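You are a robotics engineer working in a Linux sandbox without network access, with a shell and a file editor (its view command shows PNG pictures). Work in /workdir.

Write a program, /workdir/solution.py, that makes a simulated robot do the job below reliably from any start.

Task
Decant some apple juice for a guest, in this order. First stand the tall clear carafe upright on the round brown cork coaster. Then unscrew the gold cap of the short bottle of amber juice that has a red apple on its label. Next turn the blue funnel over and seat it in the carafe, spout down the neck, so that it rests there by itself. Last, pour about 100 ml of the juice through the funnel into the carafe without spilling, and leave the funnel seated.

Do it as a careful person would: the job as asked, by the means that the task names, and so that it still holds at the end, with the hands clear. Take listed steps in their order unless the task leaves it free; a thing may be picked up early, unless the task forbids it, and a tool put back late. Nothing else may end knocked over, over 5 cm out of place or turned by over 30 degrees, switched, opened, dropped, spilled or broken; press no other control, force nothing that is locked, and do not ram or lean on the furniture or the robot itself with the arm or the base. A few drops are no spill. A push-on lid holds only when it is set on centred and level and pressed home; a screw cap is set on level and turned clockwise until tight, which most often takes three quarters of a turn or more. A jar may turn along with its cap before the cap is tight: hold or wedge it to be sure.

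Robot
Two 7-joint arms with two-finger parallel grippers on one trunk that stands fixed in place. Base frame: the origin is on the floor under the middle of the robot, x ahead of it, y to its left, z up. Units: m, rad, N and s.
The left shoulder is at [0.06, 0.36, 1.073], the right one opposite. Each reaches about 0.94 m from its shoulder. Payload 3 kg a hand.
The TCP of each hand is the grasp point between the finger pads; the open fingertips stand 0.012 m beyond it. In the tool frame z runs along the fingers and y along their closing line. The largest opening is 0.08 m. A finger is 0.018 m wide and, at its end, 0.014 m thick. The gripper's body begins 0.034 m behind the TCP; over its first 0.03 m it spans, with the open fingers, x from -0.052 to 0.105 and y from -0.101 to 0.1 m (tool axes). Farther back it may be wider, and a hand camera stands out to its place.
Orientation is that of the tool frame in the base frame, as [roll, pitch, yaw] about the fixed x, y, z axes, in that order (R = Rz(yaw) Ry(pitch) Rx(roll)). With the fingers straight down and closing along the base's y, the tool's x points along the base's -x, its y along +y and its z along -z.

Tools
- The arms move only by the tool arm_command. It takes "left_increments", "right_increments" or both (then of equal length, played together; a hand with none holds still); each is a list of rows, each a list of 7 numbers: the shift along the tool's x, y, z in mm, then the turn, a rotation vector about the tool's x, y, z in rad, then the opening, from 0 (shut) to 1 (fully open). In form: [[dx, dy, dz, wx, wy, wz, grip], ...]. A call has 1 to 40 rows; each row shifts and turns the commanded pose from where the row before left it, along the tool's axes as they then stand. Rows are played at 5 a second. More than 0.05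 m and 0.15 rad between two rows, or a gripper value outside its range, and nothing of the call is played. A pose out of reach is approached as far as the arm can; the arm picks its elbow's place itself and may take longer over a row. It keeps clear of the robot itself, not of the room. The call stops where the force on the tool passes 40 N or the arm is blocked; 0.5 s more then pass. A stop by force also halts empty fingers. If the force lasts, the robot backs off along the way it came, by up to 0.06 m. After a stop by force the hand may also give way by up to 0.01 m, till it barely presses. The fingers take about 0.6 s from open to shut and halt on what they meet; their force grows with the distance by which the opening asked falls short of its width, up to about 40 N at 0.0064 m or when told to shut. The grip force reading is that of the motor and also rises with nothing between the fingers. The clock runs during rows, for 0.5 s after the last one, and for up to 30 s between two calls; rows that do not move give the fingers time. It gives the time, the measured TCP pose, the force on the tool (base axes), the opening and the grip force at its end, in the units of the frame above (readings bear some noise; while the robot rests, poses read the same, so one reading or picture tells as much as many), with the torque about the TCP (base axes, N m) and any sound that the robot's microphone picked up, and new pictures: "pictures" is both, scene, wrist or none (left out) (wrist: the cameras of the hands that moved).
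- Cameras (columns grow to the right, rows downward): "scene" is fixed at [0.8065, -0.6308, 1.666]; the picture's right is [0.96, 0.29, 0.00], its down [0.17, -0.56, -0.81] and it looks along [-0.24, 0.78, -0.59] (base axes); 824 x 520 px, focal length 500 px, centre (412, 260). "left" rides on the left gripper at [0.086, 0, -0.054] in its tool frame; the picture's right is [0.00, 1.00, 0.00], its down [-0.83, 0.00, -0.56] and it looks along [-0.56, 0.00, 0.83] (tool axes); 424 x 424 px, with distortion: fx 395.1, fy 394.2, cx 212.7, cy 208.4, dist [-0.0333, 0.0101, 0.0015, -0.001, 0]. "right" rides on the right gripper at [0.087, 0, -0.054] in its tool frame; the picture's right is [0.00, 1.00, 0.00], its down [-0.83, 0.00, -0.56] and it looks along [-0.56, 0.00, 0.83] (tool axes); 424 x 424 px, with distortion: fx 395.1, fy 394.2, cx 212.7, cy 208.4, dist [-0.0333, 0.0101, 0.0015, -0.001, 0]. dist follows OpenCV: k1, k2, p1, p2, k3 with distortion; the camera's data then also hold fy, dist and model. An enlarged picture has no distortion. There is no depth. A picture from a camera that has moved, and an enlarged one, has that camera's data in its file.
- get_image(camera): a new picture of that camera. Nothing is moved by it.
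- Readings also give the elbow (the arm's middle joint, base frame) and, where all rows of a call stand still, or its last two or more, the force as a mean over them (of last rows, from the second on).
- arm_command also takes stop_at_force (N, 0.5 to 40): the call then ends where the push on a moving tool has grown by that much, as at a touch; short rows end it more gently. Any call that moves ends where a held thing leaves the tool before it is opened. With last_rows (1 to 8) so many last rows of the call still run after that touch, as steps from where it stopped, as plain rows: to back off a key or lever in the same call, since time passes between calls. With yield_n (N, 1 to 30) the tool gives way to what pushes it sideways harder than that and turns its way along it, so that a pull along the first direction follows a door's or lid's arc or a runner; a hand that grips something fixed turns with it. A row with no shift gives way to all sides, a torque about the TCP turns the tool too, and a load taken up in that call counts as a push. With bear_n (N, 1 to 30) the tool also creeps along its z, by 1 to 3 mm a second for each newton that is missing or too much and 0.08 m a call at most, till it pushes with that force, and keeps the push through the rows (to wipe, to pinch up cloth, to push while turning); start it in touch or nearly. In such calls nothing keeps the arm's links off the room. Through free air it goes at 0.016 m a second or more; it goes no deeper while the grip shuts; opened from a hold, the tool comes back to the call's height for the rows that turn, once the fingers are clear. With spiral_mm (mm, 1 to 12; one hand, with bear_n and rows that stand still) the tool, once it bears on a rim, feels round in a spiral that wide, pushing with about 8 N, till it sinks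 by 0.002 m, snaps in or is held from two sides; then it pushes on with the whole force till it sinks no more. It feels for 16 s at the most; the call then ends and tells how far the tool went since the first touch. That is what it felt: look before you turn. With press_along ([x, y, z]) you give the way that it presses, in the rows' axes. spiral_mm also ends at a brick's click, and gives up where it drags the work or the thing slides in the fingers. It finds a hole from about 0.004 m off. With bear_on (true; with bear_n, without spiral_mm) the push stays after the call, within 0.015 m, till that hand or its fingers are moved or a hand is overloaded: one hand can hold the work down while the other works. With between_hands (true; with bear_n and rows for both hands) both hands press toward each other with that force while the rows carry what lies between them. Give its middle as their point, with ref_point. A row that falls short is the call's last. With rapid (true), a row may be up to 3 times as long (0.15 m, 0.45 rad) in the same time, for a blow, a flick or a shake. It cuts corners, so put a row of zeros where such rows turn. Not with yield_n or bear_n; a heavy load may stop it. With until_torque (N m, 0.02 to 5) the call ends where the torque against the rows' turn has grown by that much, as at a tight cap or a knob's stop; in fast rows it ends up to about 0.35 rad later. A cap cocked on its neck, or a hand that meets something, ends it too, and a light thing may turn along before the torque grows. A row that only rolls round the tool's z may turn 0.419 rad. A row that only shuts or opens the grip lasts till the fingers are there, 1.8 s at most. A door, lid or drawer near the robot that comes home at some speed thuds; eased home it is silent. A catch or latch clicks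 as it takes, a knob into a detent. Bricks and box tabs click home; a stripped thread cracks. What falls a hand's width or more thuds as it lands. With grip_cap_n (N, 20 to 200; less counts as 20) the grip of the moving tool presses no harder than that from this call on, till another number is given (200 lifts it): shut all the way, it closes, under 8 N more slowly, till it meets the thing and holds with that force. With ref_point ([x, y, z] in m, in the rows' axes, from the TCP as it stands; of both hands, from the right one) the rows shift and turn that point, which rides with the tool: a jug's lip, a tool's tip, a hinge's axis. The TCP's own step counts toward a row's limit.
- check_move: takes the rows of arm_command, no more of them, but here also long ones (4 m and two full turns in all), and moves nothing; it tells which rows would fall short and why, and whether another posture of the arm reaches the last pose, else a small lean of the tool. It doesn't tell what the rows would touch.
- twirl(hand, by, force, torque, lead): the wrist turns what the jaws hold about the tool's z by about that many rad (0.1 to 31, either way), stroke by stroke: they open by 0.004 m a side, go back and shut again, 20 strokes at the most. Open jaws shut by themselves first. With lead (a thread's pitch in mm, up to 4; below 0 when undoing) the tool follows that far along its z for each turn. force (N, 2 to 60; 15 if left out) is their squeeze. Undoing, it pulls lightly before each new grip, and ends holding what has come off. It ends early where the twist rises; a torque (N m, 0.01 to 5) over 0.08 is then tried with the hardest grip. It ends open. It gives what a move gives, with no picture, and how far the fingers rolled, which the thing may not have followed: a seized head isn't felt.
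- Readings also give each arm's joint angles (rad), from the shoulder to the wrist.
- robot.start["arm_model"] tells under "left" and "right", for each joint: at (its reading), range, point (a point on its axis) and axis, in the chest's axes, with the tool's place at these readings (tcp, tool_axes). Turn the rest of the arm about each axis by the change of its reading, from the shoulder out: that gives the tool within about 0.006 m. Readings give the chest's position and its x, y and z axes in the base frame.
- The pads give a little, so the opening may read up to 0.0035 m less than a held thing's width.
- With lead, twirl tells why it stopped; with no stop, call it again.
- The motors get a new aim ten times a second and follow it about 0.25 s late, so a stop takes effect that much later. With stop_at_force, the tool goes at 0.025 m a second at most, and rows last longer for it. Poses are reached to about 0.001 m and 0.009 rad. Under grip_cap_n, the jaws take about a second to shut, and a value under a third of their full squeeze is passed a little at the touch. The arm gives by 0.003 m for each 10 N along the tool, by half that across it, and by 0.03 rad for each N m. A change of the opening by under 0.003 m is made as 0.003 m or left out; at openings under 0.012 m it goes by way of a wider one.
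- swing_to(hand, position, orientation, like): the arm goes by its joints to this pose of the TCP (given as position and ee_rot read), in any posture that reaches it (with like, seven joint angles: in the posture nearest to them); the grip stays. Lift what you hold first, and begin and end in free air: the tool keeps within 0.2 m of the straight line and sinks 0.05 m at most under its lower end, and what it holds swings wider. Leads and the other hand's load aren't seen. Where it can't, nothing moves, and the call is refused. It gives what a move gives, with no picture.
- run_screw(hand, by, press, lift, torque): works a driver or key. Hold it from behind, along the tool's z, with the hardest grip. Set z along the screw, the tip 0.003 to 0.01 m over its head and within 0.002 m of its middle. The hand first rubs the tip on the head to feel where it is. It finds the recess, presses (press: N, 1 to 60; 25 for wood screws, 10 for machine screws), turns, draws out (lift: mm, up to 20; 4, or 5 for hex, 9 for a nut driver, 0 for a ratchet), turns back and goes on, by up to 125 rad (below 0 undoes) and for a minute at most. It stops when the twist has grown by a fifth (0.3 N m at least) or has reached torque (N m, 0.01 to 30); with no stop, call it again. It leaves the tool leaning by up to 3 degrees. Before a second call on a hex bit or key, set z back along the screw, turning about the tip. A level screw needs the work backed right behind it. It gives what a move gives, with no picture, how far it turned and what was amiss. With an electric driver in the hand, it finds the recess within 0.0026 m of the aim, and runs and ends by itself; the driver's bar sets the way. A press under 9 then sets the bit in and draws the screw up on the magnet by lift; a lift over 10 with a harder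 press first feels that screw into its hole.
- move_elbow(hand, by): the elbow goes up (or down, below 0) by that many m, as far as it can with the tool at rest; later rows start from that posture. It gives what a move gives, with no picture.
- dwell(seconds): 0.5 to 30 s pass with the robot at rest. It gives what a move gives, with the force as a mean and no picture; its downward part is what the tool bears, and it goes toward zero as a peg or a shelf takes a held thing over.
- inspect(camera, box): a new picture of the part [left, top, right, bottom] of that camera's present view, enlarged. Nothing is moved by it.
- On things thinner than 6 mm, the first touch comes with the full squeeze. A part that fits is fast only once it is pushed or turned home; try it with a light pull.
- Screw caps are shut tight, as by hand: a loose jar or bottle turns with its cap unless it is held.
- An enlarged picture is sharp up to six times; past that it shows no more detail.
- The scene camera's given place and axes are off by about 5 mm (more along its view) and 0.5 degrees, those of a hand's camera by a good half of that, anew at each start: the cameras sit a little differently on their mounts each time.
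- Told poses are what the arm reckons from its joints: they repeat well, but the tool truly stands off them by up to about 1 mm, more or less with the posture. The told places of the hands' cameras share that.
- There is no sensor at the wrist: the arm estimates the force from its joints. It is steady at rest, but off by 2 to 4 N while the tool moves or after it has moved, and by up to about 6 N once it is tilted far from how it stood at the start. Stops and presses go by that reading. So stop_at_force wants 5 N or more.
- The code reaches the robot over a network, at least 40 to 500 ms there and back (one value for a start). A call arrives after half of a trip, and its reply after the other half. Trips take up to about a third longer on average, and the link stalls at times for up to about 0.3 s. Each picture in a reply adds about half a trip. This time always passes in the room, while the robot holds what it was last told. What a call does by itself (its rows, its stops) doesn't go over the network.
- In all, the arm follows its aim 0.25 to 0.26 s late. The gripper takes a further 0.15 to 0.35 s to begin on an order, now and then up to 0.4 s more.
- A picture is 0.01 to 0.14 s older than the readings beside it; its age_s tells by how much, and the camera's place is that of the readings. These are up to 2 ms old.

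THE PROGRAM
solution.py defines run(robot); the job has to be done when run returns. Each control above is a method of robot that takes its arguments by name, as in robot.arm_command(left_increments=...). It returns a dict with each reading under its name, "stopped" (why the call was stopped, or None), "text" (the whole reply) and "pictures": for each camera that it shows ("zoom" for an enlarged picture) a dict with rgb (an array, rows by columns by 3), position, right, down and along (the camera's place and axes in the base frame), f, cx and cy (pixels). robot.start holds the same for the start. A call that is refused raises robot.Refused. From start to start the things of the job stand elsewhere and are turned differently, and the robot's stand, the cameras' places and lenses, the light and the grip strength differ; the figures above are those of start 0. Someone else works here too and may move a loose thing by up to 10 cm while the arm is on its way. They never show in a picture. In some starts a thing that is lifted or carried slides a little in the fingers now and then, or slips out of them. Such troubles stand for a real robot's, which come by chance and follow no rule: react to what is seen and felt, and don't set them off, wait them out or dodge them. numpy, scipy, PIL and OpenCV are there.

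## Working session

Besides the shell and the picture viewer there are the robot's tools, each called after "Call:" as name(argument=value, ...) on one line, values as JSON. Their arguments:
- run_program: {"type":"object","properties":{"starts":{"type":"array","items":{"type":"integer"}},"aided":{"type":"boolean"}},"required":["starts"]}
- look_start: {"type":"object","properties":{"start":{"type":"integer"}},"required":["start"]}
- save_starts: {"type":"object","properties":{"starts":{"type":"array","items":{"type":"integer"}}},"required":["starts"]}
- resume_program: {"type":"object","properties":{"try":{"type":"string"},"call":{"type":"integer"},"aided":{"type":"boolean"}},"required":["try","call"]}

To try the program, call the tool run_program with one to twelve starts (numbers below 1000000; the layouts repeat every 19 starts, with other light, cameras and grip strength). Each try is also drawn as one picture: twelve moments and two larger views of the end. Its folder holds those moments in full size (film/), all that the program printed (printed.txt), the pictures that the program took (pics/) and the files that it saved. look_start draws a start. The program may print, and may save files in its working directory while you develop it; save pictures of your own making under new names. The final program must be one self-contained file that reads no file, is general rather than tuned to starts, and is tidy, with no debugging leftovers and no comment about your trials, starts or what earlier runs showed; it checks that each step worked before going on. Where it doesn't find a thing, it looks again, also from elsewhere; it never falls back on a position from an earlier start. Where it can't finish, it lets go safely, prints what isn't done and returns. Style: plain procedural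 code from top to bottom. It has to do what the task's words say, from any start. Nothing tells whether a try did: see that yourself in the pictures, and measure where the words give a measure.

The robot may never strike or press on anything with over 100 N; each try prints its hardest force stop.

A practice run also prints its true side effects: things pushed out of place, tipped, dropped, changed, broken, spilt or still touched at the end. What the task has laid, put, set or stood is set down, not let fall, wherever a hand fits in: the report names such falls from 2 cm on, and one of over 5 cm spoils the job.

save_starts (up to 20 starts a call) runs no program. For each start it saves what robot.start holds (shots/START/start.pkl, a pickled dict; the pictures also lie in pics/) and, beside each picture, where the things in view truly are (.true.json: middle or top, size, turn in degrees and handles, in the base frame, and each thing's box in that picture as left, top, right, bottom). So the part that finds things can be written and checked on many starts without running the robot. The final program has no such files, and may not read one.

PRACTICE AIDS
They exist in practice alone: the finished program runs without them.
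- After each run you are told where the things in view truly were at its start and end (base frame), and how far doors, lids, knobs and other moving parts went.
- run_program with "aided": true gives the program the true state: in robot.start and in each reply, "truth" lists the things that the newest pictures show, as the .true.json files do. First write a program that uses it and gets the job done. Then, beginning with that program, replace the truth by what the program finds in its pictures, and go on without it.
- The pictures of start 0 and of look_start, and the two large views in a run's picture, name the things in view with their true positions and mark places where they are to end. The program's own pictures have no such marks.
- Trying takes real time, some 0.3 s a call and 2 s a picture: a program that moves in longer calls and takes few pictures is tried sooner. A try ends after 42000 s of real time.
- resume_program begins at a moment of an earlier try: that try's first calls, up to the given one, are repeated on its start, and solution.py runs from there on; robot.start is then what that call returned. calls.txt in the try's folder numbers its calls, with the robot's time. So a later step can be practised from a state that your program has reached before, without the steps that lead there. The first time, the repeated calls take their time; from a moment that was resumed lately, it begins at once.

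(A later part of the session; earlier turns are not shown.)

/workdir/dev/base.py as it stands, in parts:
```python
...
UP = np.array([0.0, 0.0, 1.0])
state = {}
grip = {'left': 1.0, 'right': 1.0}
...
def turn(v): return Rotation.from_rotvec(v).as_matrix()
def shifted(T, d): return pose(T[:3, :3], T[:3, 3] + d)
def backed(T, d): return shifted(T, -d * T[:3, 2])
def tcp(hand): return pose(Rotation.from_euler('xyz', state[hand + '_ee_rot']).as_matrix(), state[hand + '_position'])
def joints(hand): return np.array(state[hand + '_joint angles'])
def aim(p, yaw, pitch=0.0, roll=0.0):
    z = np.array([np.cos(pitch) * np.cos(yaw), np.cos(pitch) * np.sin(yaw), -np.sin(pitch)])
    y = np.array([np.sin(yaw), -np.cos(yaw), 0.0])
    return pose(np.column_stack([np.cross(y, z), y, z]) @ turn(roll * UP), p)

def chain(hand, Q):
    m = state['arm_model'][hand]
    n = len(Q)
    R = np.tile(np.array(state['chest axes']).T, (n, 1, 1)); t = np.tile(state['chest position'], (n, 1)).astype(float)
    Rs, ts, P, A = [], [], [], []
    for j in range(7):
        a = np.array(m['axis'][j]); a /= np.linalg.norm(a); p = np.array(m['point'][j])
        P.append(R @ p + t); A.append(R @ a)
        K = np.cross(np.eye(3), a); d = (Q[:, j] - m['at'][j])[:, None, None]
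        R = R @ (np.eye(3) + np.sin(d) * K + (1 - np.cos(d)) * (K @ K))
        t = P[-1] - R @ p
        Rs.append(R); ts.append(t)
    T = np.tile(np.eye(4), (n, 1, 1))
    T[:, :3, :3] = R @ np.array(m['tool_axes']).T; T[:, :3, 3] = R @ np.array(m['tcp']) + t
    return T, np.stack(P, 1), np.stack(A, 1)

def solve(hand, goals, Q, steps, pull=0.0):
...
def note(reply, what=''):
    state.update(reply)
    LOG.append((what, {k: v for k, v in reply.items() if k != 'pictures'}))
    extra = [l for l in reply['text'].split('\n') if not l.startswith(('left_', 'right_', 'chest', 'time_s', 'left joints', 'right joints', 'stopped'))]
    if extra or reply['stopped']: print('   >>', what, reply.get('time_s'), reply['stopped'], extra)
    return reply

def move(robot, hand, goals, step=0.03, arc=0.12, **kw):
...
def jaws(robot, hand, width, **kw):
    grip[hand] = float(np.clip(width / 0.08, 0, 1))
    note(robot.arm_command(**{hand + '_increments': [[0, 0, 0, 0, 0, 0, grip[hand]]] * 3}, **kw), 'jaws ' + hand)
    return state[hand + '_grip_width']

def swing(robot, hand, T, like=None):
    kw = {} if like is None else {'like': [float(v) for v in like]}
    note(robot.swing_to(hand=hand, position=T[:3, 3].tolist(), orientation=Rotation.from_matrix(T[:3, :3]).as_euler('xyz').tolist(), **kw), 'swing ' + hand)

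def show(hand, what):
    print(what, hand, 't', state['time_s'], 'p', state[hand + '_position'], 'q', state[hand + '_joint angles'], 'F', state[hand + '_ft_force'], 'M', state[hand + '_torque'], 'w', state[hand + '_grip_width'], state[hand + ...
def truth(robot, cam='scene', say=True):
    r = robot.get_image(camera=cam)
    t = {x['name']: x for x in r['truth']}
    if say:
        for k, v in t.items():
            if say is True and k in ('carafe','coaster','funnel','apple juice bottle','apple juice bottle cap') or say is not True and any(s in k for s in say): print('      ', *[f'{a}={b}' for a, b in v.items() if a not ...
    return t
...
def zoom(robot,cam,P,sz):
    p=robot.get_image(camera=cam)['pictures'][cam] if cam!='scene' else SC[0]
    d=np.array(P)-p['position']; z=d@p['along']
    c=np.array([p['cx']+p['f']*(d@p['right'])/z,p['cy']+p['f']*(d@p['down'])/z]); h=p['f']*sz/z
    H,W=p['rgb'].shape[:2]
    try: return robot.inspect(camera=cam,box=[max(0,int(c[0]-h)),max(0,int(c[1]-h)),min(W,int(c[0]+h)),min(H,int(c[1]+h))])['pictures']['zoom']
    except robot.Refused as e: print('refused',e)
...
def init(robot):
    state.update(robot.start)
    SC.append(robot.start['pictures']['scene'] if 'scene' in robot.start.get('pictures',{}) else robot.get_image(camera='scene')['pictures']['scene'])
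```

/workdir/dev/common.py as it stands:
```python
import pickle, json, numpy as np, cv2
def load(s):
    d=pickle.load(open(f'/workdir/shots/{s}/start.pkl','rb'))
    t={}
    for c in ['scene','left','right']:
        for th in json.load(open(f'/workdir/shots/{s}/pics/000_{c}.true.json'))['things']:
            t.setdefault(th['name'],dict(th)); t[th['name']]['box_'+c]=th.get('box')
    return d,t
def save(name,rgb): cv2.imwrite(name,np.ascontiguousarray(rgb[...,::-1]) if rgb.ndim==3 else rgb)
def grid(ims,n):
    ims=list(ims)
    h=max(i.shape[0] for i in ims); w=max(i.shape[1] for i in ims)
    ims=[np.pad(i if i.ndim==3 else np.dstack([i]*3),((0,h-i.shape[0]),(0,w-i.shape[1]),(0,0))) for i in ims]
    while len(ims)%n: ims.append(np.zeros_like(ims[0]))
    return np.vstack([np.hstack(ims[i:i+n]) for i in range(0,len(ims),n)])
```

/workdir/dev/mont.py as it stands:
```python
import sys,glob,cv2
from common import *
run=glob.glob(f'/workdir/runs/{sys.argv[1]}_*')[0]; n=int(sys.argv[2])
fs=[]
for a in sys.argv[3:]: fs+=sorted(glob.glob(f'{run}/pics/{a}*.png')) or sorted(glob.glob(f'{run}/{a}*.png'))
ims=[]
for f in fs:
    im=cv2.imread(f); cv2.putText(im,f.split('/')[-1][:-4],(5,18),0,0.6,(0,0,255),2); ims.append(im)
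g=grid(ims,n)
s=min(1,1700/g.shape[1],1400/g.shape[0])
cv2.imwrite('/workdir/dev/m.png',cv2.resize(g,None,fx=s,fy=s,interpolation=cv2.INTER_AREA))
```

```bash
cd /workdir/dev; cat > plan.py <<'E'
COUNTER = 0.92
PROFILE = {  # (height, radius)
 'carafe': [(0, .049), (.113, .049), (.185, .026), (.205, .026), (.25, .037)],
 'coaster': [(0, .05), (.006, .05)],
 'bottle': [(0, .03), (.108, .03), (.163, .0155), (.196, .0155)],
 'funnel': [(0, .0575), (.008, .0575), (.075, .0085), (.125, .006)],
 'seated': [(0, .006), (.05, .0085), (.117, .0575), (.125, .0575)],
 'cap': [(0, .0155), (.02, .0155)],
}
HAND = np.array([(0, s * y, z, r) for s in (-1, 1) for y, z, r in [(.048, -.002, .015), (.053, -.024, .016), (.086, -.05, .022), (.02, -.06, .028), (.058, -.06, .028), (.075, -.09, .032), (.055, -.125, .035)]]
    + [(-.036, 0, -.055, .018), (-.036, 0, -.072, .018), (.093, 0, -.065, .022), (.06, 0, -.083, .014), (0, 0, -.095, .04), (0, 0, -.135, .048), (0, 0, -.19, .05), (0, 0, -.245, .05)])
ARM_R = np.array([.06, .056, .04, .06, .06, .08])
def field(name):
    img = np.full((400, 200), 255, np.uint8)
    prof = PROFILE[name]
    poly = [(0, prof[0][0])] + [(r, z) for z, r in prof] + [(0, prof[-1][0])]
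    cv2.fillPoly(img, [np.int32(np.round((np.array(poly) + [0, .2]) / .002))], 0)
    return cv2.distanceTransform(img, cv2.DIST_L2, 0) * .002
FIELD = {n: field(n) for n in PROFILE}
def spheres(T, P, A, load=()):
    own = np.vstack([HAND, np.reshape(load, (-1, 4))])
    W = P[:, 5]
    fore = A[:, 4] * np.sign(np.sum(A[:, 4] * (P[:, 3] - W), 1, keepdims=True))
    arm = np.stack([W, W + .075 * A[:, 5], W + .075 * A[:, 5] + .1 * fore, W + .03 * A[:, 5] + .19 * fore, W + .29 * fore, P[:, 3]], 1)
    return np.concatenate([own[:, :3] @ T[:, :3, :3].transpose(0, 2, 1) + T[:, None, :3, 3], arm], 1), np.concatenate([own[:, 3], ARM_R])
def gap(C, r, things):
    g = np.full(C.shape[:-1], 1.0)
    for name, p in things.items():
        d = C - p
        g = np.minimum(g, FIELD[name][np.clip((d[..., 2] + .201) / .002, 0, 399).astype(int), np.clip(np.hypot(d[..., 0], d[..., 1]) / .002, 0, 199).astype(int)])
    return (g - r).min(-1)
OTHER = {'left': 'right', 'right': 'left'}
def rate(hand, routes, things, load=(), laden=(0, 99), fresh=True, other=True):
    routes = np.array(routes); n = len(routes)
    lo, hi = np.array(state['arm_model'][hand]['range']).T
    lo = np.maximum(lo, [-9, -9, -9, .5, -9, -9, -9])
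    if fresh:
        seeds = np.array([[a, .2, -a, 1.9, b, c, d] for a in (-.6, .6) for b, c in ((-2, .8), (0, 1.2), (2, .8)) for d in (-2.3, .3)])
        first, back = np.unique(routes[:, 0].round(4), axis=0, return_inverse=True)
        Q, e = solve(hand, np.repeat(first, len(seeds), 0), np.tile(seeds, (len(first), 1)), 60, .3)
        Q = Q.reshape(len(first), -1, 7)
        twin = np.triu(np.abs(Q[:, :, None] - Q[:, None]).max(3) < .3, 1).any(1)
        which, k = np.nonzero(((e.reshape(len(first), -1) < .002) & ~twin)[back.ravel()])
        Q = Q[back.ravel()[which], k]
    else:
        which, Q = np.arange(n), np.tile(joints(hand), (n, 1))
    score = np.full(n, -9.0); start = np.zeros((n, 7)); parts = np.zeros((n, 5))
    OC, Or = spheres(*chain(OTHER[hand], joints(OTHER[hand])[None]))
    Q0, S = Q, np.full((len(Q), 5), 1.5)
    for m in range(1, routes.shape[1]):
        a, b = routes[:, m - 1], routes[:, m]
        w = Rotation.from_matrix(a[:, :3, :3].transpose(0, 2, 1) @ b[:, :3, :3]).as_rotvec(); d = b[:, :3, 3] - a[:, :3, 3]
        steps = int(max(1, np.ceil(np.linalg.norm(d, axis=1).max() / .03), np.ceil(np.linalg.norm(w, axis=1).max() / .15)))
        for i in range(1, steps + 1):
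            if not len(Q): return score, start, parts
            G = a[which]; G[:, :3, 3] += d[which] * i / steps; G[:, :3, :3] = G[:, :3, :3] @ turn(w[which] * i / steps)
            N, e = solve(hand, G, Q, 2)
            C, r = spheres(*chain(hand, N), load if laden[0] < m <= laden[1] else ())
            low = np.delete(C[..., 2] - r, np.s_[len(HAND):len(r) - len(ARM_R)], 1).min(1) - COUNTER
            apart = (np.sqrt(np.maximum(0, (C ** 2).sum(2)[..., None] + (OC[0] ** 2).sum(1) - 2 * C @ OC[0].T)) - Or - r[:, None]).min((1, 2)) if other else 1 + 0 * e
            S = np.minimum(S, np.column_stack([np.minimum(N - lo, hi - N).min(1) / .3, gap(C, r, things) / .03, low / .02, apart / .04, np.minimum(2 - e / .002, (.55 - np.abs(N - Q).max(1)) / .25)]))
            keep = S.min(1) > 0
            Q, Q0, S, which = N[keep], Q0[keep], S[keep], which[keep]
    total = np.minimum(S.min(1), 1) + .1 * S.mean(1) - .01 * np.abs(Q0 - joints(hand)).sum(1)
    for i in np.argsort(total):
        score[which[i]], start[which[i]], parts[which[i]] = total[i], Q0[i], S[i]
    return score, start, parts
HOVER = 1.38
def above(T, z=HOVER): return shifted(T, max(0, z - T[2, 3]) * UP)
def load_of(name, grasp, foot):
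    z, r = np.array(PROFILE[name]).T
    h = np.linspace(z[0] + .01, z[-1] - .01, 7)
    return np.column_stack([(foot + h[:, None] * UP - grasp[:3, 3]) @ grasp[:3, :3], np.interp(h, z, r)])
def without(things, *names): return {k: v for k, v in things.items() if k not in names}
E
cat > r2.py <<'E'
from common import *
import time
exec(open('base.py').read()); exec(open('plan.py').read())
np.set_printoptions(precision=2,suppress=True,linewidth=200)
for s in range(19):
    d,t=load(s); state.update(d)
    th={k:np.array([*t[n]['centre'][:2],.92]) for k,n in [('carafe','carafe'),('coaster','coaster'),('bottle','apple juice bottle'),('funnel','funnel')]}
    Y=np.radians(np.arange(-90,91,15))
    routes=[];key=[]
    for a in Y:
        for b in Y:
            if abs(a-b)>0.8: continue
            G=backed(aim(th['carafe']+.197*UP,a),.004); P=backed(aim(th['coaster']+.203*UP,b),.004)
            routes.append([above(backed(G,.09)),backed(G,.09),G,shifted(G,.02*UP),shifted(P,.014*UP),P,backed(P,.07),above(backed(P,.07))]); key.append(np.degrees([a,b]))
    for hand in ['right','left']:
        t0=time.time()
        sc,q,parts=rate(hand,routes,without(th,'carafe','coaster'),load_of('carafe',G,th['carafe']),(2,5),other=False)
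        i=(sc-0.001*np.abs(key).sum(1)).argmax(); print(s,hand,key[i],'%.2f'%sc[i],parts[i],q[i],(sc>0.7).sum(),'%.1fs'%(time.time()-t0))
    th['carafe']=th['coaster']+.006*UP
    for pitch in (0.0,0.12):
        routes=[]
        for a in Y:
            G=backed(aim(th['bottle']+.08*UP,a,pitch),.004); routes.append([above(backed(G,.09)),backed(G,.09),G])
        print('   bottle',pitch,rate('left',routes,without(th,'bottle'),other=False)[0].clip(0))
    for pitch in (0.0,0.4,0.8,1.57):
        routes=[]
        for a in Y:
            G=backed(aim(th['funnel']+.1*UP,a,pitch),.003); routes.append([above(backed(G,.07)),backed(G,.07),G,shifted(G,.1*UP)])
        print('   funnel',pitch,rate('right',routes,without(th,'funnel'),other=False)[0].clip(0))
E
python3 r2.py
```

```text
0 right [0. 0.] 1.09 [1.5 1.5 1.5 1.5 1.5] [ 0.51 -0.31  0.17  2.07 -1.76  0.68 -1.26] 29 0.2s
0 left [0. 0.] 1.09 [1.38 1.5  1.5  1.5  1.5 ] [ 0.6  -0.19  0.2   1.95 -1.73  0.8  -1.3 ] 25 0.2s
   bottle 0.0 [0.   1.02 1.1  1.1  1.09 0.27 0.   1.05 0.06 0.   0.   0.   0.  ]
   bottle 0.12 [0.   1.1  1.1  1.1  1.1  0.27 0.   1.07 0.06 0.   0.   0.   0.  ]
   funnel 0.0 [0.   0.   0.   0.14 1.09 1.09 0.73 0.   0.61 1.1  1.11 1.11 1.1 ]
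   funnel 0.4 [0.   0.   0.   0.73 1.1  1.09 1.09 0.   0.48 1.04 1.1  1.11 0.  ]
   funnel 0.8 [0.   0.   0.   1.01 1.1  1.1  1.1  1.1  0.   1.05 0.52 0.79 0.  ]
   funnel 1.57 [0. 0. 0. 0. 0. 0. 0. 0. 0. 0. 0. 0. 0.]
1 right [0. 0.] -9.00 [0. 0. 0. 0. 0.] [0. 0. 0. 0. 0. 0. 0.] 0 0.1s
1 left [0. 0.] -9.00 [0. 0. 0. 0. 0.] [0. 0. 0. 0. 0. 0. 0.] 0 0.1s
   bottle 0.0 [0.   0.21 0.92 0.5  0.   0.52 1.09 1.09 1.1  1.1  1.07 0.   0.  ]
   bottle 0.12 [0.   0.21 0.93 0.62 0.   0.65 1.09 1.1  1.1  1.1  1.07 0.   0.  ]
   funnel 0.0 [0.   0.   0.   0.   1.08 1.09 0.41 0.   0.75 1.1  1.1  1.1  1.11]
   funnel 0.4 [0.   0.   0.   0.85 1.09 1.09 1.07 0.   0.73 1.09 1.1  1.11 1.11]
   funnel 0.8 [0.   0.   1.09 1.1  1.1  1.09 1.09 0.   1.06 1.05 0.52 1.1  0.  ]
   funnel 1.57 [0. 0. 0. 0. 0. 0. 0. 0. 0. 0. 0. 0. 0.]
2 right [0. 0.] 1.08 [1.24 1.5  1.5  1.5  1.5 ] [ 0.52 -0.48 -0.03  2.22 -1.88  0.52 -1.23] 27 0.2s
2 left [0. 0.] 1.09 [1.5 1.5 1.5 1.5 1.5] [ 0.86  0.06  0.1   1.69 -1.7   0.97 -1.36] 21 0.2s
   bottle 0.0 [0.   0.66 1.1  1.09 1.08 0.   0.   1.08 1.08 1.09 0.15 0.   0.  ]
   bottle 0.12 [0.   1.09 1.1  1.1  1.09 0.   0.   1.08 1.09 1.09 0.21 0.   0.  ]
   funnel 0.0 [0.   0.   0.   1.08 1.09 1.08 0.   0.   1.09 1.1  1.11 1.11 1.09]
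   funnel 0.4 [0.   0.   0.34 1.09 1.09 1.09 0.64 0.   0.82 1.1  1.11 1.11 0.  ]
   funnel 0.8 [0.   0.   0.   1.1  1.1  1.09 1.09 0.   0.   0.92 0.87 0.24 0.  ]
   funnel 1.57 [0. 0. 0. 0. 0. 0. 0. 0. 0. 0. 0. 0. 0.]
3 right [0. 0.] 1.09 [1.5 1.5 1.5 1.5 1.5] [ 0.47 -0.44  0.26  2.18 -1.68  0.7  -1.29] 30 0.2s
3 left [0. 0.] 1.09 [1.14 1.5  1.5  1.5  1.5 ] [ 0.53 -0.3   0.32  2.05 -1.66  0.84 -1.3 ] 33 0.2s
   bottle 0.0 [0.   0.73 1.1  1.1  1.1  1.09 0.16 0.   1.   1.1  0.95 0.   0.  ]
   bottle 0.12 [0.   1.08 1.1  1.1  1.1  1.09 0.2  0.   1.08 1.1  0.95 0.   0.  ]
   funnel 0.0 [0.   0.   0.41 1.1  1.09 1.09 0.76 0.   0.42 1.1  1.11 1.11 1.11]
   funnel 0.4 [0.   0.   0.82 1.1  1.1  1.09 1.09 0.   0.51 1.08 1.11 1.11 1.11]
   funnel 0.8 [0.   0.   0.   1.1  1.1  1.1  1.09 1.09 1.06 1.05 0.61 1.1  0.94]
   funnel 1.57 [0. 0. 0. 0. 0. 0. 0. 0. 0. 0. 0. 0. 0.]
4 right [-30.   0.] 1.10 [1.5 1.5 1.5 1.5 1.5] [ 0.54 -0.41  0.38  2.15 -1.45  1.4  -1.37] 36 0.2s
4 left [0. 0.] 1.09 [1.5 1.5 1.5 1.5 1.5] [ 0.72 -0.11  0.4   1.87 -1.63  1.12 -1.35] 26 0.2s
   bottle 0.0 [0.91 1.1  1.1  1.1  1.09 0.55 0.   0.47 1.09 1.09 1.09 0.   0.  ]
   bottle 0.12 [1.1  1.11 1.11 1.1  1.1  0.69 0.   0.56 1.09 1.1  1.09 0.   0.  ]
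   funnel 0.0 [0.   0.   1.09 1.1  1.09 1.08 0.   0.   1.01 1.1  1.11 1.11 1.11]
   funnel 0.4 [0.   0.14 1.1  1.1  1.09 1.09 0.38 0.51 0.92 1.1  1.11 1.11 1.11]
   funnel 0.8 [0.   1.1  1.1  1.1  1.1  1.09 1.08 0.08 1.06 1.06 0.93 1.11 1.11]
   funnel 1.57 [0. 0. 0. 0. 0. 0. 0. 0. 0. 0. 0. 0. 0.]
5 right [0. 0.] 1.08 [1.15 1.5  1.5  1.5  1.5 ] [ 0.16 -0.74  0.41  2.37 -1.5   0.45 -1.35] 40 0.2s
5 left [0. 0.] 1.10 [1.5 1.5 1.5 1.5 1.5] [ 0.59 -0.26  0.42  2.01 -1.6   1.   -1.33] 27 0.2s
   bottle 0.0 [1.11 1.1  1.09 0.2  0.   0.   0.   0.   0.   0.   0.   0.   0.  ]
   bottle 0.12 [1.11 1.11 1.1  0.21 0.   0.   0.   0.   0.   0.   0.   0.   0.  ]
   funnel 0.0 [0.   0.   0.   0.1  1.09 1.09 0.44 0.   0.63 1.1  1.11 1.11 1.11]
   funnel 0.4 [0.   0.   0.   0.79 1.1  1.09 1.07 0.3  0.71 1.09 1.11 1.11 1.11]
   funnel 0.8 [0.   0.   0.79 1.1  1.1  1.1  1.09 0.   1.07 1.06 0.79 1.11 1.11]
   funnel 1.57 [0. 0. 0. 0. 0. 0. 0. 0. 0. 0. 0. 0. 0.]
6 right [0. 0.] 1.09 [1.5 1.5 1.5 1.5 1.5] [ 0.51 -0.31  0.17  2.07 -1.76  0.68 -1.26] 24 0.2s
6 left [0. 0.] 1.09 [1.47 1.5  1.5  1.5  1.5 ] [ 0.6  -0.19  0.2   1.95 -1.73  0.8  -1.3 ] 24 0.2s
   bottle 0.0 [1.08 1.1  1.1  1.1  1.09 1.08 0.   0.   1.05 1.09 1.09 1.09 1.1 ]
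   bottle 0.12 [1.09 1.11 1.1  1.1  1.1  1.08 0.   0.   1.07 1.09 1.1  1.1  1.11]
   funnel 0.0 [0.   0.   0.4  1.1  1.09 1.09 0.72 0.   0.61 1.1  1.11 1.11 1.1 ]
   funnel 0.4 [0.   0.   0.   1.1  1.09 1.09 1.08 0.   0.48 1.04 1.1  1.11 0.  ]
   funnel 0.8 [0.   0.   0.   1.03 1.1  1.1  1.09 1.09 0.   1.05 0.51 0.79 0.  ]
   funnel 1.57 [0. 0. 0. 0. 0. 0. 0. 0. 0. 0. 0. 0. 0.]
7 right [0. 0.] 1.09 [1.5 1.5 1.5 1.5 1.5] [ 0.47 -0.44  0.26  2.18 -1.68  0.7  -1.29] 30 0.2s
7 left [0. 0.] 1.09 [1.29 1.5  1.5  1.5  1.5 ] [ 0.53 -0.3   0.32  2.05 -1.66  0.84 -1.3 ] 24 0.2s
   bottle 0.0 [1.1  1.1  1.1  1.09 0.75 0.3  0.   0.18 0.64 1.08 1.1  1.1  1.1 ]
   bottle 0.12 [1.11 1.11 1.11 1.1  0.78 0.46 0.   0.34 0.7  1.09 1.1  1.1  1.1 ]
   funnel 0.0 [0.   0.   0.21 1.1  1.1  1.09 0.77 0.   0.42 1.1  1.1  1.11 1.11]
   funnel 0.4 [0.   0.   0.79 1.1  1.1  1.09 1.09 0.   0.51 1.08 1.11 1.11 1.11]
   funnel 0.8 [0.   0.   0.   1.1  1.1  1.1  1.1  1.1  1.06 1.06 0.62 1.09 0.92]
   funnel 1.57 [0. 0. 0. 0. 0. 0. 0. 0. 0. 0. 0. 0. 0.]
8 right [0. 0.] 1.08 [1.17 1.5  1.5  1.5  1.5 ] [ 0.16 -0.65  0.26  2.32 -1.73  0.37 -1.24] 31 0.2s
8 left [0. 0.] 1.10 [1.5 1.5 1.5 1.5 1.5] [ 0.78 -0.03  0.26  1.79 -1.67  1.05 -1.35] 12 0.2s
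   bottle 0.0 [1.11 1.1  1.1  1.1  0.19 0.   0.94 1.09 1.1  1.1  0.74 0.   0.  ]
   bottle 0.12 [1.11 1.11 1.1  1.1  0.21 0.   1.08 1.1  1.1  1.1  0.74 0.   0.  ]
   funnel 0.0 [0.   0.   0.   0.27 0.81 1.08 0.   0.   1.09 1.1  1.1  1.11 1.1 ]
   funnel 0.4 [0.   0.   0.   0.33 0.81 1.09 0.33 0.   0.93 1.1  1.11 1.11 1.11]
   funnel 0.8 [0.   0.   0.   0.7  0.87 1.09 1.09 1.06 1.06 1.05 0.73 1.1  0.  ]
   funnel 1.57 [0. 0. 0. 0. 0. 0. 0. 0. 0. 0. 0. 0. 0.]
9 right [0. 0.] 1.09 [1.43 1.5  1.5  1.5  1.5 ] [ 0.45 -0.54  0.17  2.26 -1.72  0.61 -1.28] 35 0.2s
9 left [0. 0.] 1.09 [1.5 1.5 1.5 1.5 1.5] [ 0.64 -0.17  0.31  1.93 -1.66  0.95 -1.32] 25 0.2s
   bottle 0.0 [1.1  1.1  1.1  1.1  0.9  0.   0.17 1.08 1.09 1.1  1.09 0.   0.  ]
   bottle 0.12 [1.11 1.11 1.1  1.1  1.09 0.   0.16 1.09 1.1  1.1  1.1  0.   0.  ]
   funnel 0.0 [0.   0.   0.   0.   0.07 0.68 0.41 0.   0.75 1.1  1.1  1.11 1.11]
   funnel 0.4 [0.   0.   0.   0.   0.14 0.61 1.07 0.   0.73 1.1  1.11 1.11 1.11]
   funnel 0.8 [0.   0.   0.   0.   0.38 0.61 1.09 0.   1.06 1.06 0.52 1.1  0.  ]
   funnel 1.57 [0. 0. 0. 0. 0. 0. 0. 0. 0. 0. 0. 0. 0.]
10 right [0. 0.] 1.09 [1.35 1.5  1.5  1.5  1.49] [ 0.47 -0.44  0.26  2.18 -1.68  0.7  -1.29] 18 0.2s
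10 left [ 0. 15.] 1.09 [1.17 1.5  1.5  1.5  1.5 ] [ 0.53 -0.3   0.32  2.05 -1.66  0.84 -1.3 ] 28 0.2s
   bottle 0.0 [0.   1.08 1.1  1.1  1.09 1.09 0.25 0.   0.   0.   0.   0.   0.  ]
   bottle 0.12 [0.   1.09 1.1  1.1  1.1  1.09 0.32 0.   0.   0.   0.   0.   0.  ]
   funnel 0.0 [0.   0.   1.1  1.1  1.09 1.09 0.77 0.   0.42 1.1  1.11 1.11 1.11]
   funnel 0.4 [0.   0.   1.1  1.1  1.1  1.09 1.09 0.   0.51 1.08 1.11 1.11 1.11]
   funnel 0.8 [0.   0.   0.   1.1  1.1  1.1  1.09 1.09 1.06 1.05 0.61 1.1  0.94]
   funnel 1.57 [0. 0. 0. 0. 0. 0. 0. 0. 0. 0. 0. 0. 0.]
11 right [0. 0.] 1.09 [1.43 1.5  1.5  1.5  1.5 ] [ 0.46 -0.54  0.17  2.26 -1.72  0.61 -1.28] 29 0.2s
11 left [0. 0.] 1.09 [1.39 1.5  1.5  1.5  1.5 ] [ 0.64 -0.17  0.31  1.93 -1.66  0.95 -1.32] 30 0.2s
   bottle 0.0 [1.09 1.1  1.1  1.1  1.09 0.53 0.   0.51 1.09 0.14 0.   0.   0.  ]
   bottle 0.12 [1.1  1.11 1.11 1.11 1.1  0.64 0.   0.59 1.1  0.14 0.   0.   0.  ]
   funnel 0.0 [0.   0.   0.   1.1  1.1  1.09 0.41 0.   0.75 1.1  1.11 1.11 1.11]
   funnel 0.4 [0.   0.   0.55 1.1  1.1  1.09 1.08 0.   0.73 1.1  1.11 1.11 1.11]
   funnel 0.8 [0.   0.   1.1  1.1  1.1  1.1  1.1  0.   1.06 1.06 0.52 1.1  0.  ]
   funnel 1.57 [0. 0. 0. 0. 0. 0. 0. 0. 0. 0. 0. 0. 0.]
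12 right [60. 45.] 1.10 [1.27 1.5  1.5  1.5  1.5 ] [ 0.32 -0.49 -0.09  2.24  1.7   0.82  1.32] 16 0.2s
12 left [45. 30.] 1.01 [1.35 0.94 1.5  1.5  1.5 ] [ 1.3   0.73 -0.31  0.77 -1.39  1.86 -1.67] 2 0.2s
   bottle 0.0 [1.11 1.1  1.08 0.31 0.   0.7  1.08 1.09 1.1  1.1  1.09 0.   0.  ]
   bottle 0.12 [1.11 1.11 1.09 0.39 0.   0.81 1.09 1.1  1.1  1.1  1.09 0.   0.  ]
   funnel 0.0 [0.   0.   0.   0.   1.09 1.09 0.41 0.   0.75 1.1  1.1  1.11 1.1 ]
   funnel 0.4 [0.   0.   0.   0.37 1.09 1.09 1.08 0.   0.73 1.09 1.1  1.11 1.1 ]
   funnel 0.8 [0.   0.   0.83 1.1  1.1  1.09 1.1  0.   1.06 1.06 0.52 1.1  0.  ]
   funnel 1.57 [0. 0. 0. 0. 0. 0. 0. 0. 0. 0. 0. 0. 0.]
13 right [-15.   0.] 1.08 [1.21 1.5  1.5  1.5  1.5 ] [ 0.44 -0.64  0.32  2.34 -1.49  0.94 -1.39] 42 0.2s
13 left [0. 0.] 1.09 [1.5 1.5 1.5 1.5 1.5] [ 0.72 -0.11  0.4   1.87 -1.63  1.12 -1.35] 22 0.2s
   bottle 0.0 [1.1  1.1  1.1  1.09 0.52 0.   0.5  1.08 1.09 1.09 0.82 0.   0.  ]
   bottle 0.12 [1.11 1.11 1.1  1.1  0.64 0.   0.62 1.09 1.09 1.1  0.82 0.   0.  ]
   funnel 0.0 [0.   0.   0.   0.   0.54 1.08 0.   0.   1.01 1.1  1.1  1.11 1.11]
   funnel 0.4 [0.   0.   0.   0.12 0.54 1.08 0.38 0.51 0.92 1.09 1.11 1.11 1.11]
   funnel 0.8 [0.   0.   0.   0.45 0.67 1.09 1.08 0.09 1.06 1.06 0.92 1.11 1.11]
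   funnel 1.57 [0. 0. 0. 0. 0. 0. 0. 0. 0. 0. 0. 0. 0.]
14 right [0. 0.] 1.08 [1.43 1.5  1.5  1.5  1.5 ] [ 0.45 -0.54  0.17  2.26 -1.72  0.61 -1.28] 30 0.2s
14 left [0. 0.] 1.09 [1.5 1.5 1.5 1.5 1.5] [ 0.64 -0.17  0.32  1.93 -1.66  0.95 -1.32] 19 0.2s
   bottle 0.0 [1.1  1.1  1.1  1.1  0.47 0.   0.56 1.09 1.09 1.09 1.09 0.   0.  ]
   bottle 0.12 [1.11 1.11 1.1  1.1  0.58 0.   0.67 1.09 1.1  1.1  1.09 0.   0.  ]
   funnel 0.0 [0.   0.   0.   0.   0.61 1.08 0.41 0.   0.75 1.1  1.1  1.11 1.11]
   funnel 0.4 [0.   0.   0.   0.08 0.61 1.08 1.07 0.   0.73 1.09 1.1  1.11 1.11]
   funnel 0.8 [0.   0.   0.   0.38 0.74 1.08 1.09 0.   1.06 1.06 0.52 1.1  0.  ]
   funnel 1.57 [0. 0. 0. 0. 0. 0. 0. 0. 0. 0. 0. 0. 0.]
15 right [0. 0.] 1.08 [1.24 1.5  1.5  1.5  1.5 ] [ 0.52 -0.48 -0.03  2.22 -1.88  0.52 -1.23] 27 0.2s
15 left [0. 0.] 1.09 [1.5 1.5 1.5 1.5 1.5] [ 0.29  0.08  0.7   1.68 -1.73  1.01 -1.37] 25 0.2s
   bottle 0.0 [0.   0.74 1.1  1.1  1.09 0.81 0.   0.47 1.08 1.09 1.09 1.09 0.  ]
   bottle 0.12 [0.   1.09 1.1  1.1  1.1  0.97 0.   0.45 1.09 1.09 1.1  1.09 0.  ]
   funnel 0.0 [0.   0.   0.   0.88 1.09 1.08 0.   0.   1.09 1.1  1.11 1.11 1.09]
   funnel 0.4 [0.   0.   0.08 1.08 1.09 1.09 0.64 0.   0.81 1.1  1.11 1.11 0.  ]
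   funnel 0.8 [0.   0.   0.   1.09 1.1  1.09 1.09 0.   0.   0.91 0.87 0.   0.  ]
   funnel 1.57 [0. 0. 0. 0. 0. 0. 0. 0. 0. 0. 0. 0. 0.]
16 right [0. 0.] 1.09 [1.5 1.5 1.5 1.5 1.5] [ 0.49 -0.4   0.09  2.15 -1.81  0.59 -1.24] 29 0.2s
16 left [0. 0.] 1.09 [1.39 1.5  1.5  1.5  1.5 ] [ 0.72 -0.07  0.17  1.83 -1.71  0.9  -1.32] 15 0.2s
   bottle 0.0 [1.1  1.11 1.1  1.1  1.08 0.   0.   1.08 1.09 0.68 0.   0.   0.  ]
   bottle 0.12 [1.11 1.11 1.11 1.1  1.09 0.   0.   1.08 1.09 0.68 0.   0.   0.  ]
   funnel 0.0 [0.   0.   0.57 1.09 1.09 1.09 0.37 0.   0.93 1.1  1.1  1.11 1.09]
   funnel 0.4 [0.   0.   1.09 1.09 1.09 1.09 1.08 0.   0.66 1.08 1.1  1.11 0.  ]
   funnel 0.8 [0.   0.   0.   1.09 1.1  1.09 1.09 1.07 0.   1.04 0.7  0.93 0.  ]
   funnel 1.57 [0. 0. 0. 0. 0. 0. 0. 0. 0. 0. 0. 0. 0.]
17 right [60. 60.] 1.09 [1.5  1.01 1.5  1.5  1.5 ] [ 0.19 -0.3   0.09  2.07  1.8   0.8   1.29] 12 0.2s
17 left [15. 60.] 1.09 [1.5  1.02 1.5  1.5  1.5 ] [ 0.78 -0.01  0.17  1.78 -1.64  1.22 -1.37] 3 0.2s
   bottle 0.0 [1.1  1.1  1.1  1.09 0.79 0.   0.24 1.06 1.08 0.85 0.   0.   0.  ]
   bottle 0.12 [1.1  1.11 1.1  1.09 0.91 0.   0.29 1.08 1.09 0.86 0.   0.   0.  ]
   funnel 0.0 [0.   0.   1.09 1.1  1.09 1.09 0.73 0.   0.61 1.1  1.11 1.11 1.1 ]
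   funnel 0.4 [0.   0.   0.   1.1  1.1  1.09 1.09 0.   0.48 1.04 1.1  1.11 0.  ]
   funnel 0.8 [0.   0.   0.   1.02 1.1  1.1  1.1  1.1  0.   1.05 0.51 0.79 0.  ]
   funnel 1.57 [0. 0. 0. 0. 0. 0. 0. 0. 0. 0. 0. 0. 0.]
18 right [0. 0.] 1.08 [1.45 1.5  1.5  1.5  1.5 ] [ 0.47 -0.56  0.32  2.27 -1.58  0.73 -1.33] 38 0.2s
18 left [0. 0.] 1.09 [1.5 1.5 1.5 1.5 1.5] [ 0.51 -0.41  0.4   2.14 -1.57  0.87 -1.32] 26 0.1s
   bottle 0.0 [1.1  1.1  1.1  1.09 0.89 0.46 0.   0.5  0.97 1.09 1.1  1.1  0.  ]
   bottle 0.12 [1.11 1.11 1.11 1.1  0.94 0.54 0.   0.66 1.02 1.1  1.11 1.11 0.  ]
   funnel 0.0 [0.   0.   0.   0.   0.47 1.08 0.84 0.   0.25 1.09 1.1  1.11 1.11]
   funnel 0.4 [0.   0.   0.   0.   0.47 1.01 1.08 0.   0.46 1.08 1.1  1.11 1.11]
   funnel 0.8 [0.   0.   0.   0.3  0.67 1.06 1.09 1.08 1.05 1.06 0.82 0.98 1.11]
   funnel 1.57 [0. 0. 0. 0. 0. 0. 0. 0. 0. 0. 0. 0. 0.]
```

```bash
cd /workdir/dev; cat > steps1.py <<'E'
import time
np.set_printoptions(precision=3,suppress=True,linewidth=200)
things = {}
YAWS = np.radians(np.arange(-75, 76, 15))
def sense(robot, cam='scene', say=False):
    t = truth(robot, cam, say)
    for k, n in [('carafe','carafe'),('coaster','coaster'),('bottle','apple juice bottle'),('funnel','funnel')]:
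        if n in t and t[n]['tilt'] < 3 and t[n]['foot_top_z'][0] < .93: things[k] = np.array([*t[n]['centre'][:2], t[n]['foot_top_z'][0]])
    return t
def choose(hand, routes, cost, *a, **kw):
    t0=time.time()
    sc, q, parts = rate(hand, routes, *a, **kw)
    i = int(np.argmax(sc - np.array(cost)))
    print('choose', hand, len(routes), 'ok', (sc > .7).sum(), 'i', i, 'score %.2f' % sc[i], parts[i], q[i], '%.1fs'%(time.time()-t0))
    assert sc[i] > 0
    return i, q[i]
def step_carafe(robot):
    routes, cost = [], []
    for a in YAWS:
        for b in YAWS[np.abs(YAWS - a) < .8]:
            G = backed(aim(things['carafe'] + .197 * UP, a), .004); P = backed(aim(things['coaster'] + .203 * UP, b), .004)
            routes.append([above(backed(G, .09)), backed(G, .09), G, shifted(G, .02 * UP), shifted(P, .014 * UP), P, backed(P, .07), above(backed(P, .07))]); cost.append(.05 * (abs(a) + abs(b)))
    i, q = choose('right', routes, cost, without(things, 'carafe', 'coaster'), load_of('carafe', G, things['carafe']), (2, 5))
    r = routes[i]
    swing(robot, 'right', r[0], q); move(robot, 'right', r[1:2]); sense(robot, say=True)
    move(robot, 'right', r[2:3], step=.015); jaws(robot, 'right', 0); move(robot, 'right', r[3:5], step=.015)
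    move(robot, 'right', [shifted(r[5], -.002 * UP)], step=.003); show('right', 'down'); jaws(robot, 'right', .08); sense(robot, say=['carafe']); move(robot, 'right', r[6:])
def step_cap(robot):
    home = things['bottle']; rest = without(things, 'bottle', 'coaster')
    spots = [np.array([x, y, COUNTER]) for x in EDGE[0] + np.array([.05, .1, .15]) for y in np.arange(-.15, .26, .05)]
    spots = [s for s in spots if min(np.linalg.norm((s - p)[:2]) for p in things.values()) > .11]
    tops = [[above(aim(s + .191 * UP, a, np.pi / 2), 1.25), aim(s + .191 * UP, a, np.pi / 2), aim(s + .04 * UP, a, np.pi / 2)] for s in spots for a in np.radians(np.arange(0, 360, 30))]
    top_score = rate('right', tops, rest, other=False)[0].reshape(len(spots), -1).max(1)
    print(top_score)
    routes, cost, at = [], [], []
    for s, ts in zip(spots, top_score):
        if ts < .3: continue
        for a in YAWS:
            G = backed(aim(home + .08 * UP, a), .004)
            for b in YAWS[np.abs(YAWS - a) < .6]:
                S = backed(aim(s + .08 * UP, b), .004)
                for lane in (None, EDGE[0]):
                    v1, v2 = shifted(G, .015 * UP), shifted(S, .015 * UP)
                    if lane: v1[0, 3] = v2[0, 3] = lane
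                    routes.append([above(backed(G, .09)), backed(G, .09), G, shifted(G, .015 * UP), v1, v2, shifted(S, .015 * UP), S]); cost.append(.05 * (abs(a) + abs(b)) + .2 * bool(lane) - ts + .2*np.linalg.norm(s-home)); at.append(s)
    i, q = choose('left', routes, cost, rest, load_of('bottle', G, home), (2, 9))
    r, s = routes[i], at[i]; print('spot', s)
    swing(robot, 'left', r[0], q); move(robot, 'left', r[1:2], pictures='wrist'); sense(robot, say=True); zoom(robot, 'left', home + .1 * UP, .06)
    move(robot, 'left', r[2:3], step=.015); jaws(robot, 'left', 0, pictures='wrist'); show('left', 'bottle'); move(robot, 'left', r[3:], step=.015); show('left', 'spot')
    tops = [[above(aim(s + .191 * UP, a, np.pi / 2), 1.25), aim(s + .191 * UP, a, np.pi / 2), aim(s + .04 * UP, a, np.pi / 2)] for a in np.radians(np.arange(0, 360, 30))]
    tops = [[shifted(above(t[0]), [-.12, -.1, 0])] + t for t in tops]
    i, q = choose('right', tops, 0, rest, other=False); t = tops[i]
    swing(robot, 'right', t[0], q); grip['right'] = .7; move(robot, 'right', t[1:2], pictures='both'); move(robot, 'right', t[2:3], step=.015, pictures='both')
    for k in range(4):
        note(robot.twirl(hand='right', by=-6.3, force=40, lead=-3), 'twirl'); show('right', 'twirl'); show('left', 'twirl'); sense(robot, 'right', say=['bottle'])
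        if state['right_gripper_force'] > 5 and state['right_grip_width'] < .034: break
    grip['right'] = 0
    move(robot, 'right', [shifted(tcp('right'), .03 * UP)], step=.004, stop_at_force=10, pictures='both'); show('right', 'lift')
    move(robot, 'right', t[1:2]); sense(robot, say=['bottle'])
    move(robot, 'left', r[6:1:-1], step=.015); jaws(robot, 'left', .08); move(robot, 'left', r[1:2], pictures='wrist'); zoom(robot, 'left', home + .15 * UP, .06); move(robot, 'left', r[:1])
    move(robot, 'right', t[3:]); move(robot, 'right', [shifted(t[3], -.03 * UP)], step=.002, stop_at_force=6); show('right', 'cap down'); jaws(robot, 'right', .056); move(robot, 'right', t[1::-1], pictures='both')
    things['cap'] = s; sense(robot, say=True)
EDGE = [0]
def run(robot):
    init(robot); sense(robot); EDGE[0] = things['carafe'][0] - .06
    P = {'left': aim([.35, .45, 1.42], np.pi, np.pi / 2), 'right': aim([.35, -.45, 1.42], np.pi, np.pi / 2)}
    swing(robot, 'left', P['left'])
    step_carafe(robot); swing(robot, 'right', P['right'], [0,-.5,0,1.6,0,2,0]); sense(robot)
    step_cap(robot)
    for h in P: swing(robot, h, P[h], [0,-.5,0,1.6,0,2,0])
E
cat base.py plan.py steps1.py > ../solution.py
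```

```text
(no output)
```

Call:
run_program(starts=[0], aided=true)

```text
start 0: the program ran to its end; ended at 148 s after 48 calls; force stops 0; side effects: apple juice/cap on the floor; apple juice/cap was dropped, not set down; picture: runs/006_start0/film.png
truly, at the start (base frame, m): carafe middle [0.645, -0.03, 1.045], turned -90.0 degrees; coaster middle [0.729, 0.086, 0.923], turned -177.0 degrees; apple juice bottle middle [0.795, 0.304, 1.016], turned -71.0 degrees; funnel middle [0.765, -0.16, 0.982], turned -90.0 degrees
truly, at the end (base frame, m): carafe middle [0.73, 0.086, 1.051], turned -90.0 degrees; coaster middle [0.729, 0.086, 0.923], turned -177.0 degrees; apple juice bottle middle [0.796, 0.304, 1.016], turned -72.0 degrees; funnel middle [0.765, -0.16, 0.982], turned -90.0 degrees
7, -0.311, 1.944, -2.569, 0.857, -0.241] F [0.3, 0.7, -1.4] M [-0.04, -0.18, -0.08] w 0.0591 39.9
spot left t 46.6 p [0.6324, -0.0507, 1.0006] q [0.817, 0.449, -0.03, 2.007, -2.213, 1.103, -0.524] F [1.3, 1.5, -3.2] M [-0.35, 0.08, -0.28] w 0.0591 39.8
choose right 12 ok 9 i 7 score 1.13 [1.5  1.5  1.35 1.5  1.5 ] [ 0.352 -0.031  0.077  1.292  0.003  1.88  -0.093] 0.1s
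   >> twirl 84.7 it has come off its thread and is still held ['fingers rolled: -6.301', 'strokes: 4']
twirl right t 84.7 p [0.636, -0.0508, 1.1191] q [0.068, 0.339, 0.508, 1.538, -0.171, 1.306, -3.081] F [-1.1, 0.1, -0.1] M [0.07, -0.33, 0.01] w 0.0303 39.9
twirl left t 84.7 p [0.6327, -0.0509, 1.0012] q [0.815, 0.449, -0.03, 2.005, -2.213, 1.101, -0.522] F [0.5, 0.5, -4.6] M [-0.22, -0.19, -0.28] w 0.0591 39.6
       name=apple juice bottle centre=[0.637, -0.051, 1.017] yaw=-86.0 tilt=0 foot_top_z=[0.92, 1.114]
       name=apple juice bottle cap centre=[0.636, -0.051, 1.116] yaw=-86.0 tilt=0 foot_top_z=[1.105, 1.126]
lift right t 87.0 p [0.6359, -0.0508, 1.1484] q [0.073, 0.335, 0.511, 1.468, -0.168, 1.377, -3.084] F [-1.5, 0.2, 0.9] M [-0.08, -0.49, -0.26] w 0.0303 40.0
   >> move right 90.7 None ['right hand out of reach, approached as far as the arm can: row 10 (row 10: joint 7 at its end (1 is at the shoulder); short by 0.004 m and 0.122 rad)']
       name=apple juice bottle centre=[0.636, -0.051, 1.018] yaw=-86.0 tilt=0 foot_top_z=[0.921, 1.114]
       name=apple juice bottle cap centre=[0.635, -0.049, 1.178] yaw=-26.0 tilt=0 foot_top_z=[1.168, 1.188]
   >> move right 108.7 None ['right hand out of reach, approached as far as the arm can: row 1 (row 1: joint 7 at its end (1 is at the shoulder); short by 0.012 m and 0.122 rad)']
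cap down right t 136.5 p [0.6028, -0.0668, 1.1027] q [-0.401, 1.644, 2.164, 1.62, -1.573, 2.143, -3.643] F [-1.0, -0.5, 0.4] M [0.18, -0.41, 0.09] w 0.0303 39.7
   >> jaws right 138.1 None ['heard: thud, thud, thud']
   >> move right 138.8 None ['right hand out of reach, approached as far as the arm can: row 1 (row 1: joint 7 at its end (1 is at the shoulder); short by 0.009 m and 0.122 rad)']
       name=carafe centre=[0.73, 0.086, 1.051] yaw=-90.0 tilt=0 foot_top_z=[0.926, 1.176]
       name=coaster centre=[0.729, 0.086, 0.923] yaw=-177.0 tilt=0 foot_top_z=[0.92, 0.926]
       name=apple juice bottle centre=[0.796, 0.304, 1.016] yaw=-72.0 tilt=0 foot_top_z=[0.92, 1.113]
       name=funnel centre=[0.765, -0.16, 0.982] yaw=-90.0 tilt=0 foot_top_z=[0.92, 1.045]
```

```bash
cd /workdir; cat runs/006*/printed.txt | sed 's/q \[[^]]*\]//' | head -40
```

```text
choose right 65 ok 23 i 32 score 1.09 [1.5 1.5 1.5 1.5 1.5] [ 0.508 -0.312  0.168  2.07  -1.759  0.681 -1.264] 0.2s
solution.py:252: UserWarning: Gimbal lock detected. Setting third angle to zero since it is not possible to uniquely determine all angles.
  step_carafe(robot); swing(robot, 'right', P['right'], [0,-.5,0,1.6,0,2,0]); sense(robot)
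       name=carafe centre=[0.645, -0.03, 1.045] yaw=-90.0 tilt=0 foot_top_z=[0.92, 1.17]
       name=coaster centre=[0.729, 0.086, 0.923] yaw=-177.0 tilt=0 foot_top_z=[0.92, 0.926]
       name=apple juice bottle centre=[0.795, 0.304, 1.016] yaw=-71.0 tilt=0 foot_top_z=[0.92, 1.113]
       name=funnel centre=[0.765, -0.16, 0.982] yaw=-90.0 tilt=0 foot_top_z=[0.92, 1.045]
       name=apple juice bottle cap centre=[0.795, 0.304, 1.106] yaw=-71.0 tilt=0 foot_top_z=[1.096, 1.116]
down right t 15.9 p [0.7255, 0.0863, 1.1228]  F [-1.2, -2.1, 2.9] M [-0.29, 0.31, 0.26] w 0.0552 40.0
       name=carafe centre=[0.73, 0.086, 1.051] yaw=-90.0 tilt=0 foot_top_z=[0.926, 1.176]
[ 1.123  1.12   1.118  1.036 -9.    -9.    -9.     0.395 -9.    -9.    -9.    -9.   ]
choose left 490 ok 29 i 253 score 1.01 [0.939 1.2   1.3   1.5   1.5  ] [ 0.5   -0.16  -0.333  1.894 -1.97   0.472 -1.186] 0.8s
spot [ 0.635 -0.05   0.92 ]
solution.py:253: UserWarning: Gimbal lock detected. Setting third angle to zero since it is not possible to uniquely determine all angles.
  step_cap(robot)
       name=carafe centre=[0.73, 0.086, 1.051] yaw=-90.0 tilt=0 foot_top_z=[0.926, 1.176]
       name=coaster centre=[0.729, 0.086, 0.923] yaw=-177.0 tilt=0 foot_top_z=[0.92, 0.926]
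       name=apple juice bottle centre=[0.795, 0.304, 1.016] yaw=-71.0 tilt=0 foot_top_z=[0.92, 1.113]
       name=funnel centre=[0.765, -0.16, 0.982] yaw=-90.0 tilt=0 foot_top_z=[0.92, 1.045]
       name=apple juice bottle cap centre=[0.795, 0.304, 1.106] yaw=-71.0 tilt=0 foot_top_z=[1.096, 1.116]
bottle left t 36.6 p [0.7911, 0.3028, 1.0006]  F [0.3, 0.7, -1.4] M [-0.04, -0.18, -0.08] w 0.0591 39.9
spot left t 46.6 p [0.6324, -0.0507, 1.0006]  F [1.3, 1.5, -3.2] M [-0.35, 0.08, -0.28] w 0.0591 39.8
choose right 12 ok 9 i 7 score 1.13 [1.5  1.5  1.35 1.5  1.5 ] [ 0.352 -0.031  0.077  1.292  0.003  1.88  -0.093] 0.1s
   >> twirl 84.7 it has come off its thread and is still held ['fingers rolled: -6.301', 'strokes: 4']
twirl right t 84.7 p [0.636, -0.0508, 1.1191]  F [-1.1, 0.1, -0.1] M [0.07, -0.33, 0.01] w 0.0303 39.9
twirl left t 84.7 p [0.6327, -0.0509, 1.0012]  F [0.5, 0.5, -4.6] M [-0.22, -0.19, -0.28] w 0.0591 39.6
       name=apple juice bottle centre=[0.637, -0.051, 1.017] yaw=-86.0 tilt=0 foot_top_z=[0.92, 1.114]
       name=apple juice bottle cap centre=[0.636, -0.051, 1.116] yaw=-86.0 tilt=0 foot_top_z=[1.105, 1.126]
lift right t 87.0 p [0.6359, -0.0508, 1.1484]  F [-1.5, 0.2, 0.9] M [-0.08, -0.49, -0.26] w 0.0303 40.0
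   >> move right 90.7 None ['right hand out of reach, approached as far as the arm can: row 10 (row 10: joint 7 at its end (1 is at the shoulder); short by 0.004 m and 0.122 rad)']
       name=apple juice bottle centre=[0.636, -0.051, 1.018] yaw=-86.0 tilt=0 foot_top_z=[0.921, 1.114]
       name=apple juice bottle cap centre=[0.635, -0.049, 1.178] yaw=-26.0 tilt=0 foot_top_z=[1.168, 1.188]
   >> move right 108.7 None ['right hand out of reach, approached as far as the arm can: row 1 (row 1: joint 7 at its end (1 is at the shoulder); short by 0.012 m and 0.122 rad)']
cap down right t 136.5 p [0.6028, -0.0668, 1.1027]  F [-1.0, -0.5, 0.4] M [0.18, -0.41, 0.09] w 0.0303 39.7
   >> jaws right 138.1 None ['heard: thud, thud, thud']
   >> move right 138.8 None ['right hand out of reach, approached as far as the arm can: row 1 (row 1: joint 7 at its end (1 is at the shoulder); short by 0.009 m and 0.122 rad)']
       name=carafe centre=[0.73, 0.086, 1.051] yaw=-90.0 tilt=0 foot_top_z=[0.926, 1.176]
       name=coaster centre=[0.729, 0.086, 0.923] yaw=-177.0 tilt=0 foot_top_z=[0.92, 0.926]
       name=apple juice bottle centre=[0.796, 0.304, 1.016] yaw=-72.0 tilt=0 foot_top_z=[0.92, 1.113]
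       name=funnel centre=[0.765, -0.16, 0.982] yaw=-90.0 tilt=0 foot_top_z=[0.92, 1.045]
```

```bash
cd /workdir/dev; ls ../runs/006*/pics/*.png | xargs -n1 basename | tr '\n' ' '; tail -3 ../runs/006*/calls.txt; python3 mont.py 006 4 $(ls ../runs/006*/pics/*.png | xargs -n1 basename | grep -v "scene\|^000" | sed 's/.png//' | head -12)
```

```text
000_left.png 000_right.png 000_scene.png 001_scene.png 006_scene.png 013_scene.png 017_scene.png 019_left.png 021_scene.png 022_left.png 023_zoom.png 025_left.png 030_right.png 030_scene.png 031_right.png 031_scene.png 034_right.png 035_right.png 035_scene.png 037_scene.png 042_left.png 043_left.png 044_zoom.png 056_right.png 056_scene.png 057_scene.png 46 139.0 s get_image
47 142.4 s swing_to
48 147.8 s swing_to
```

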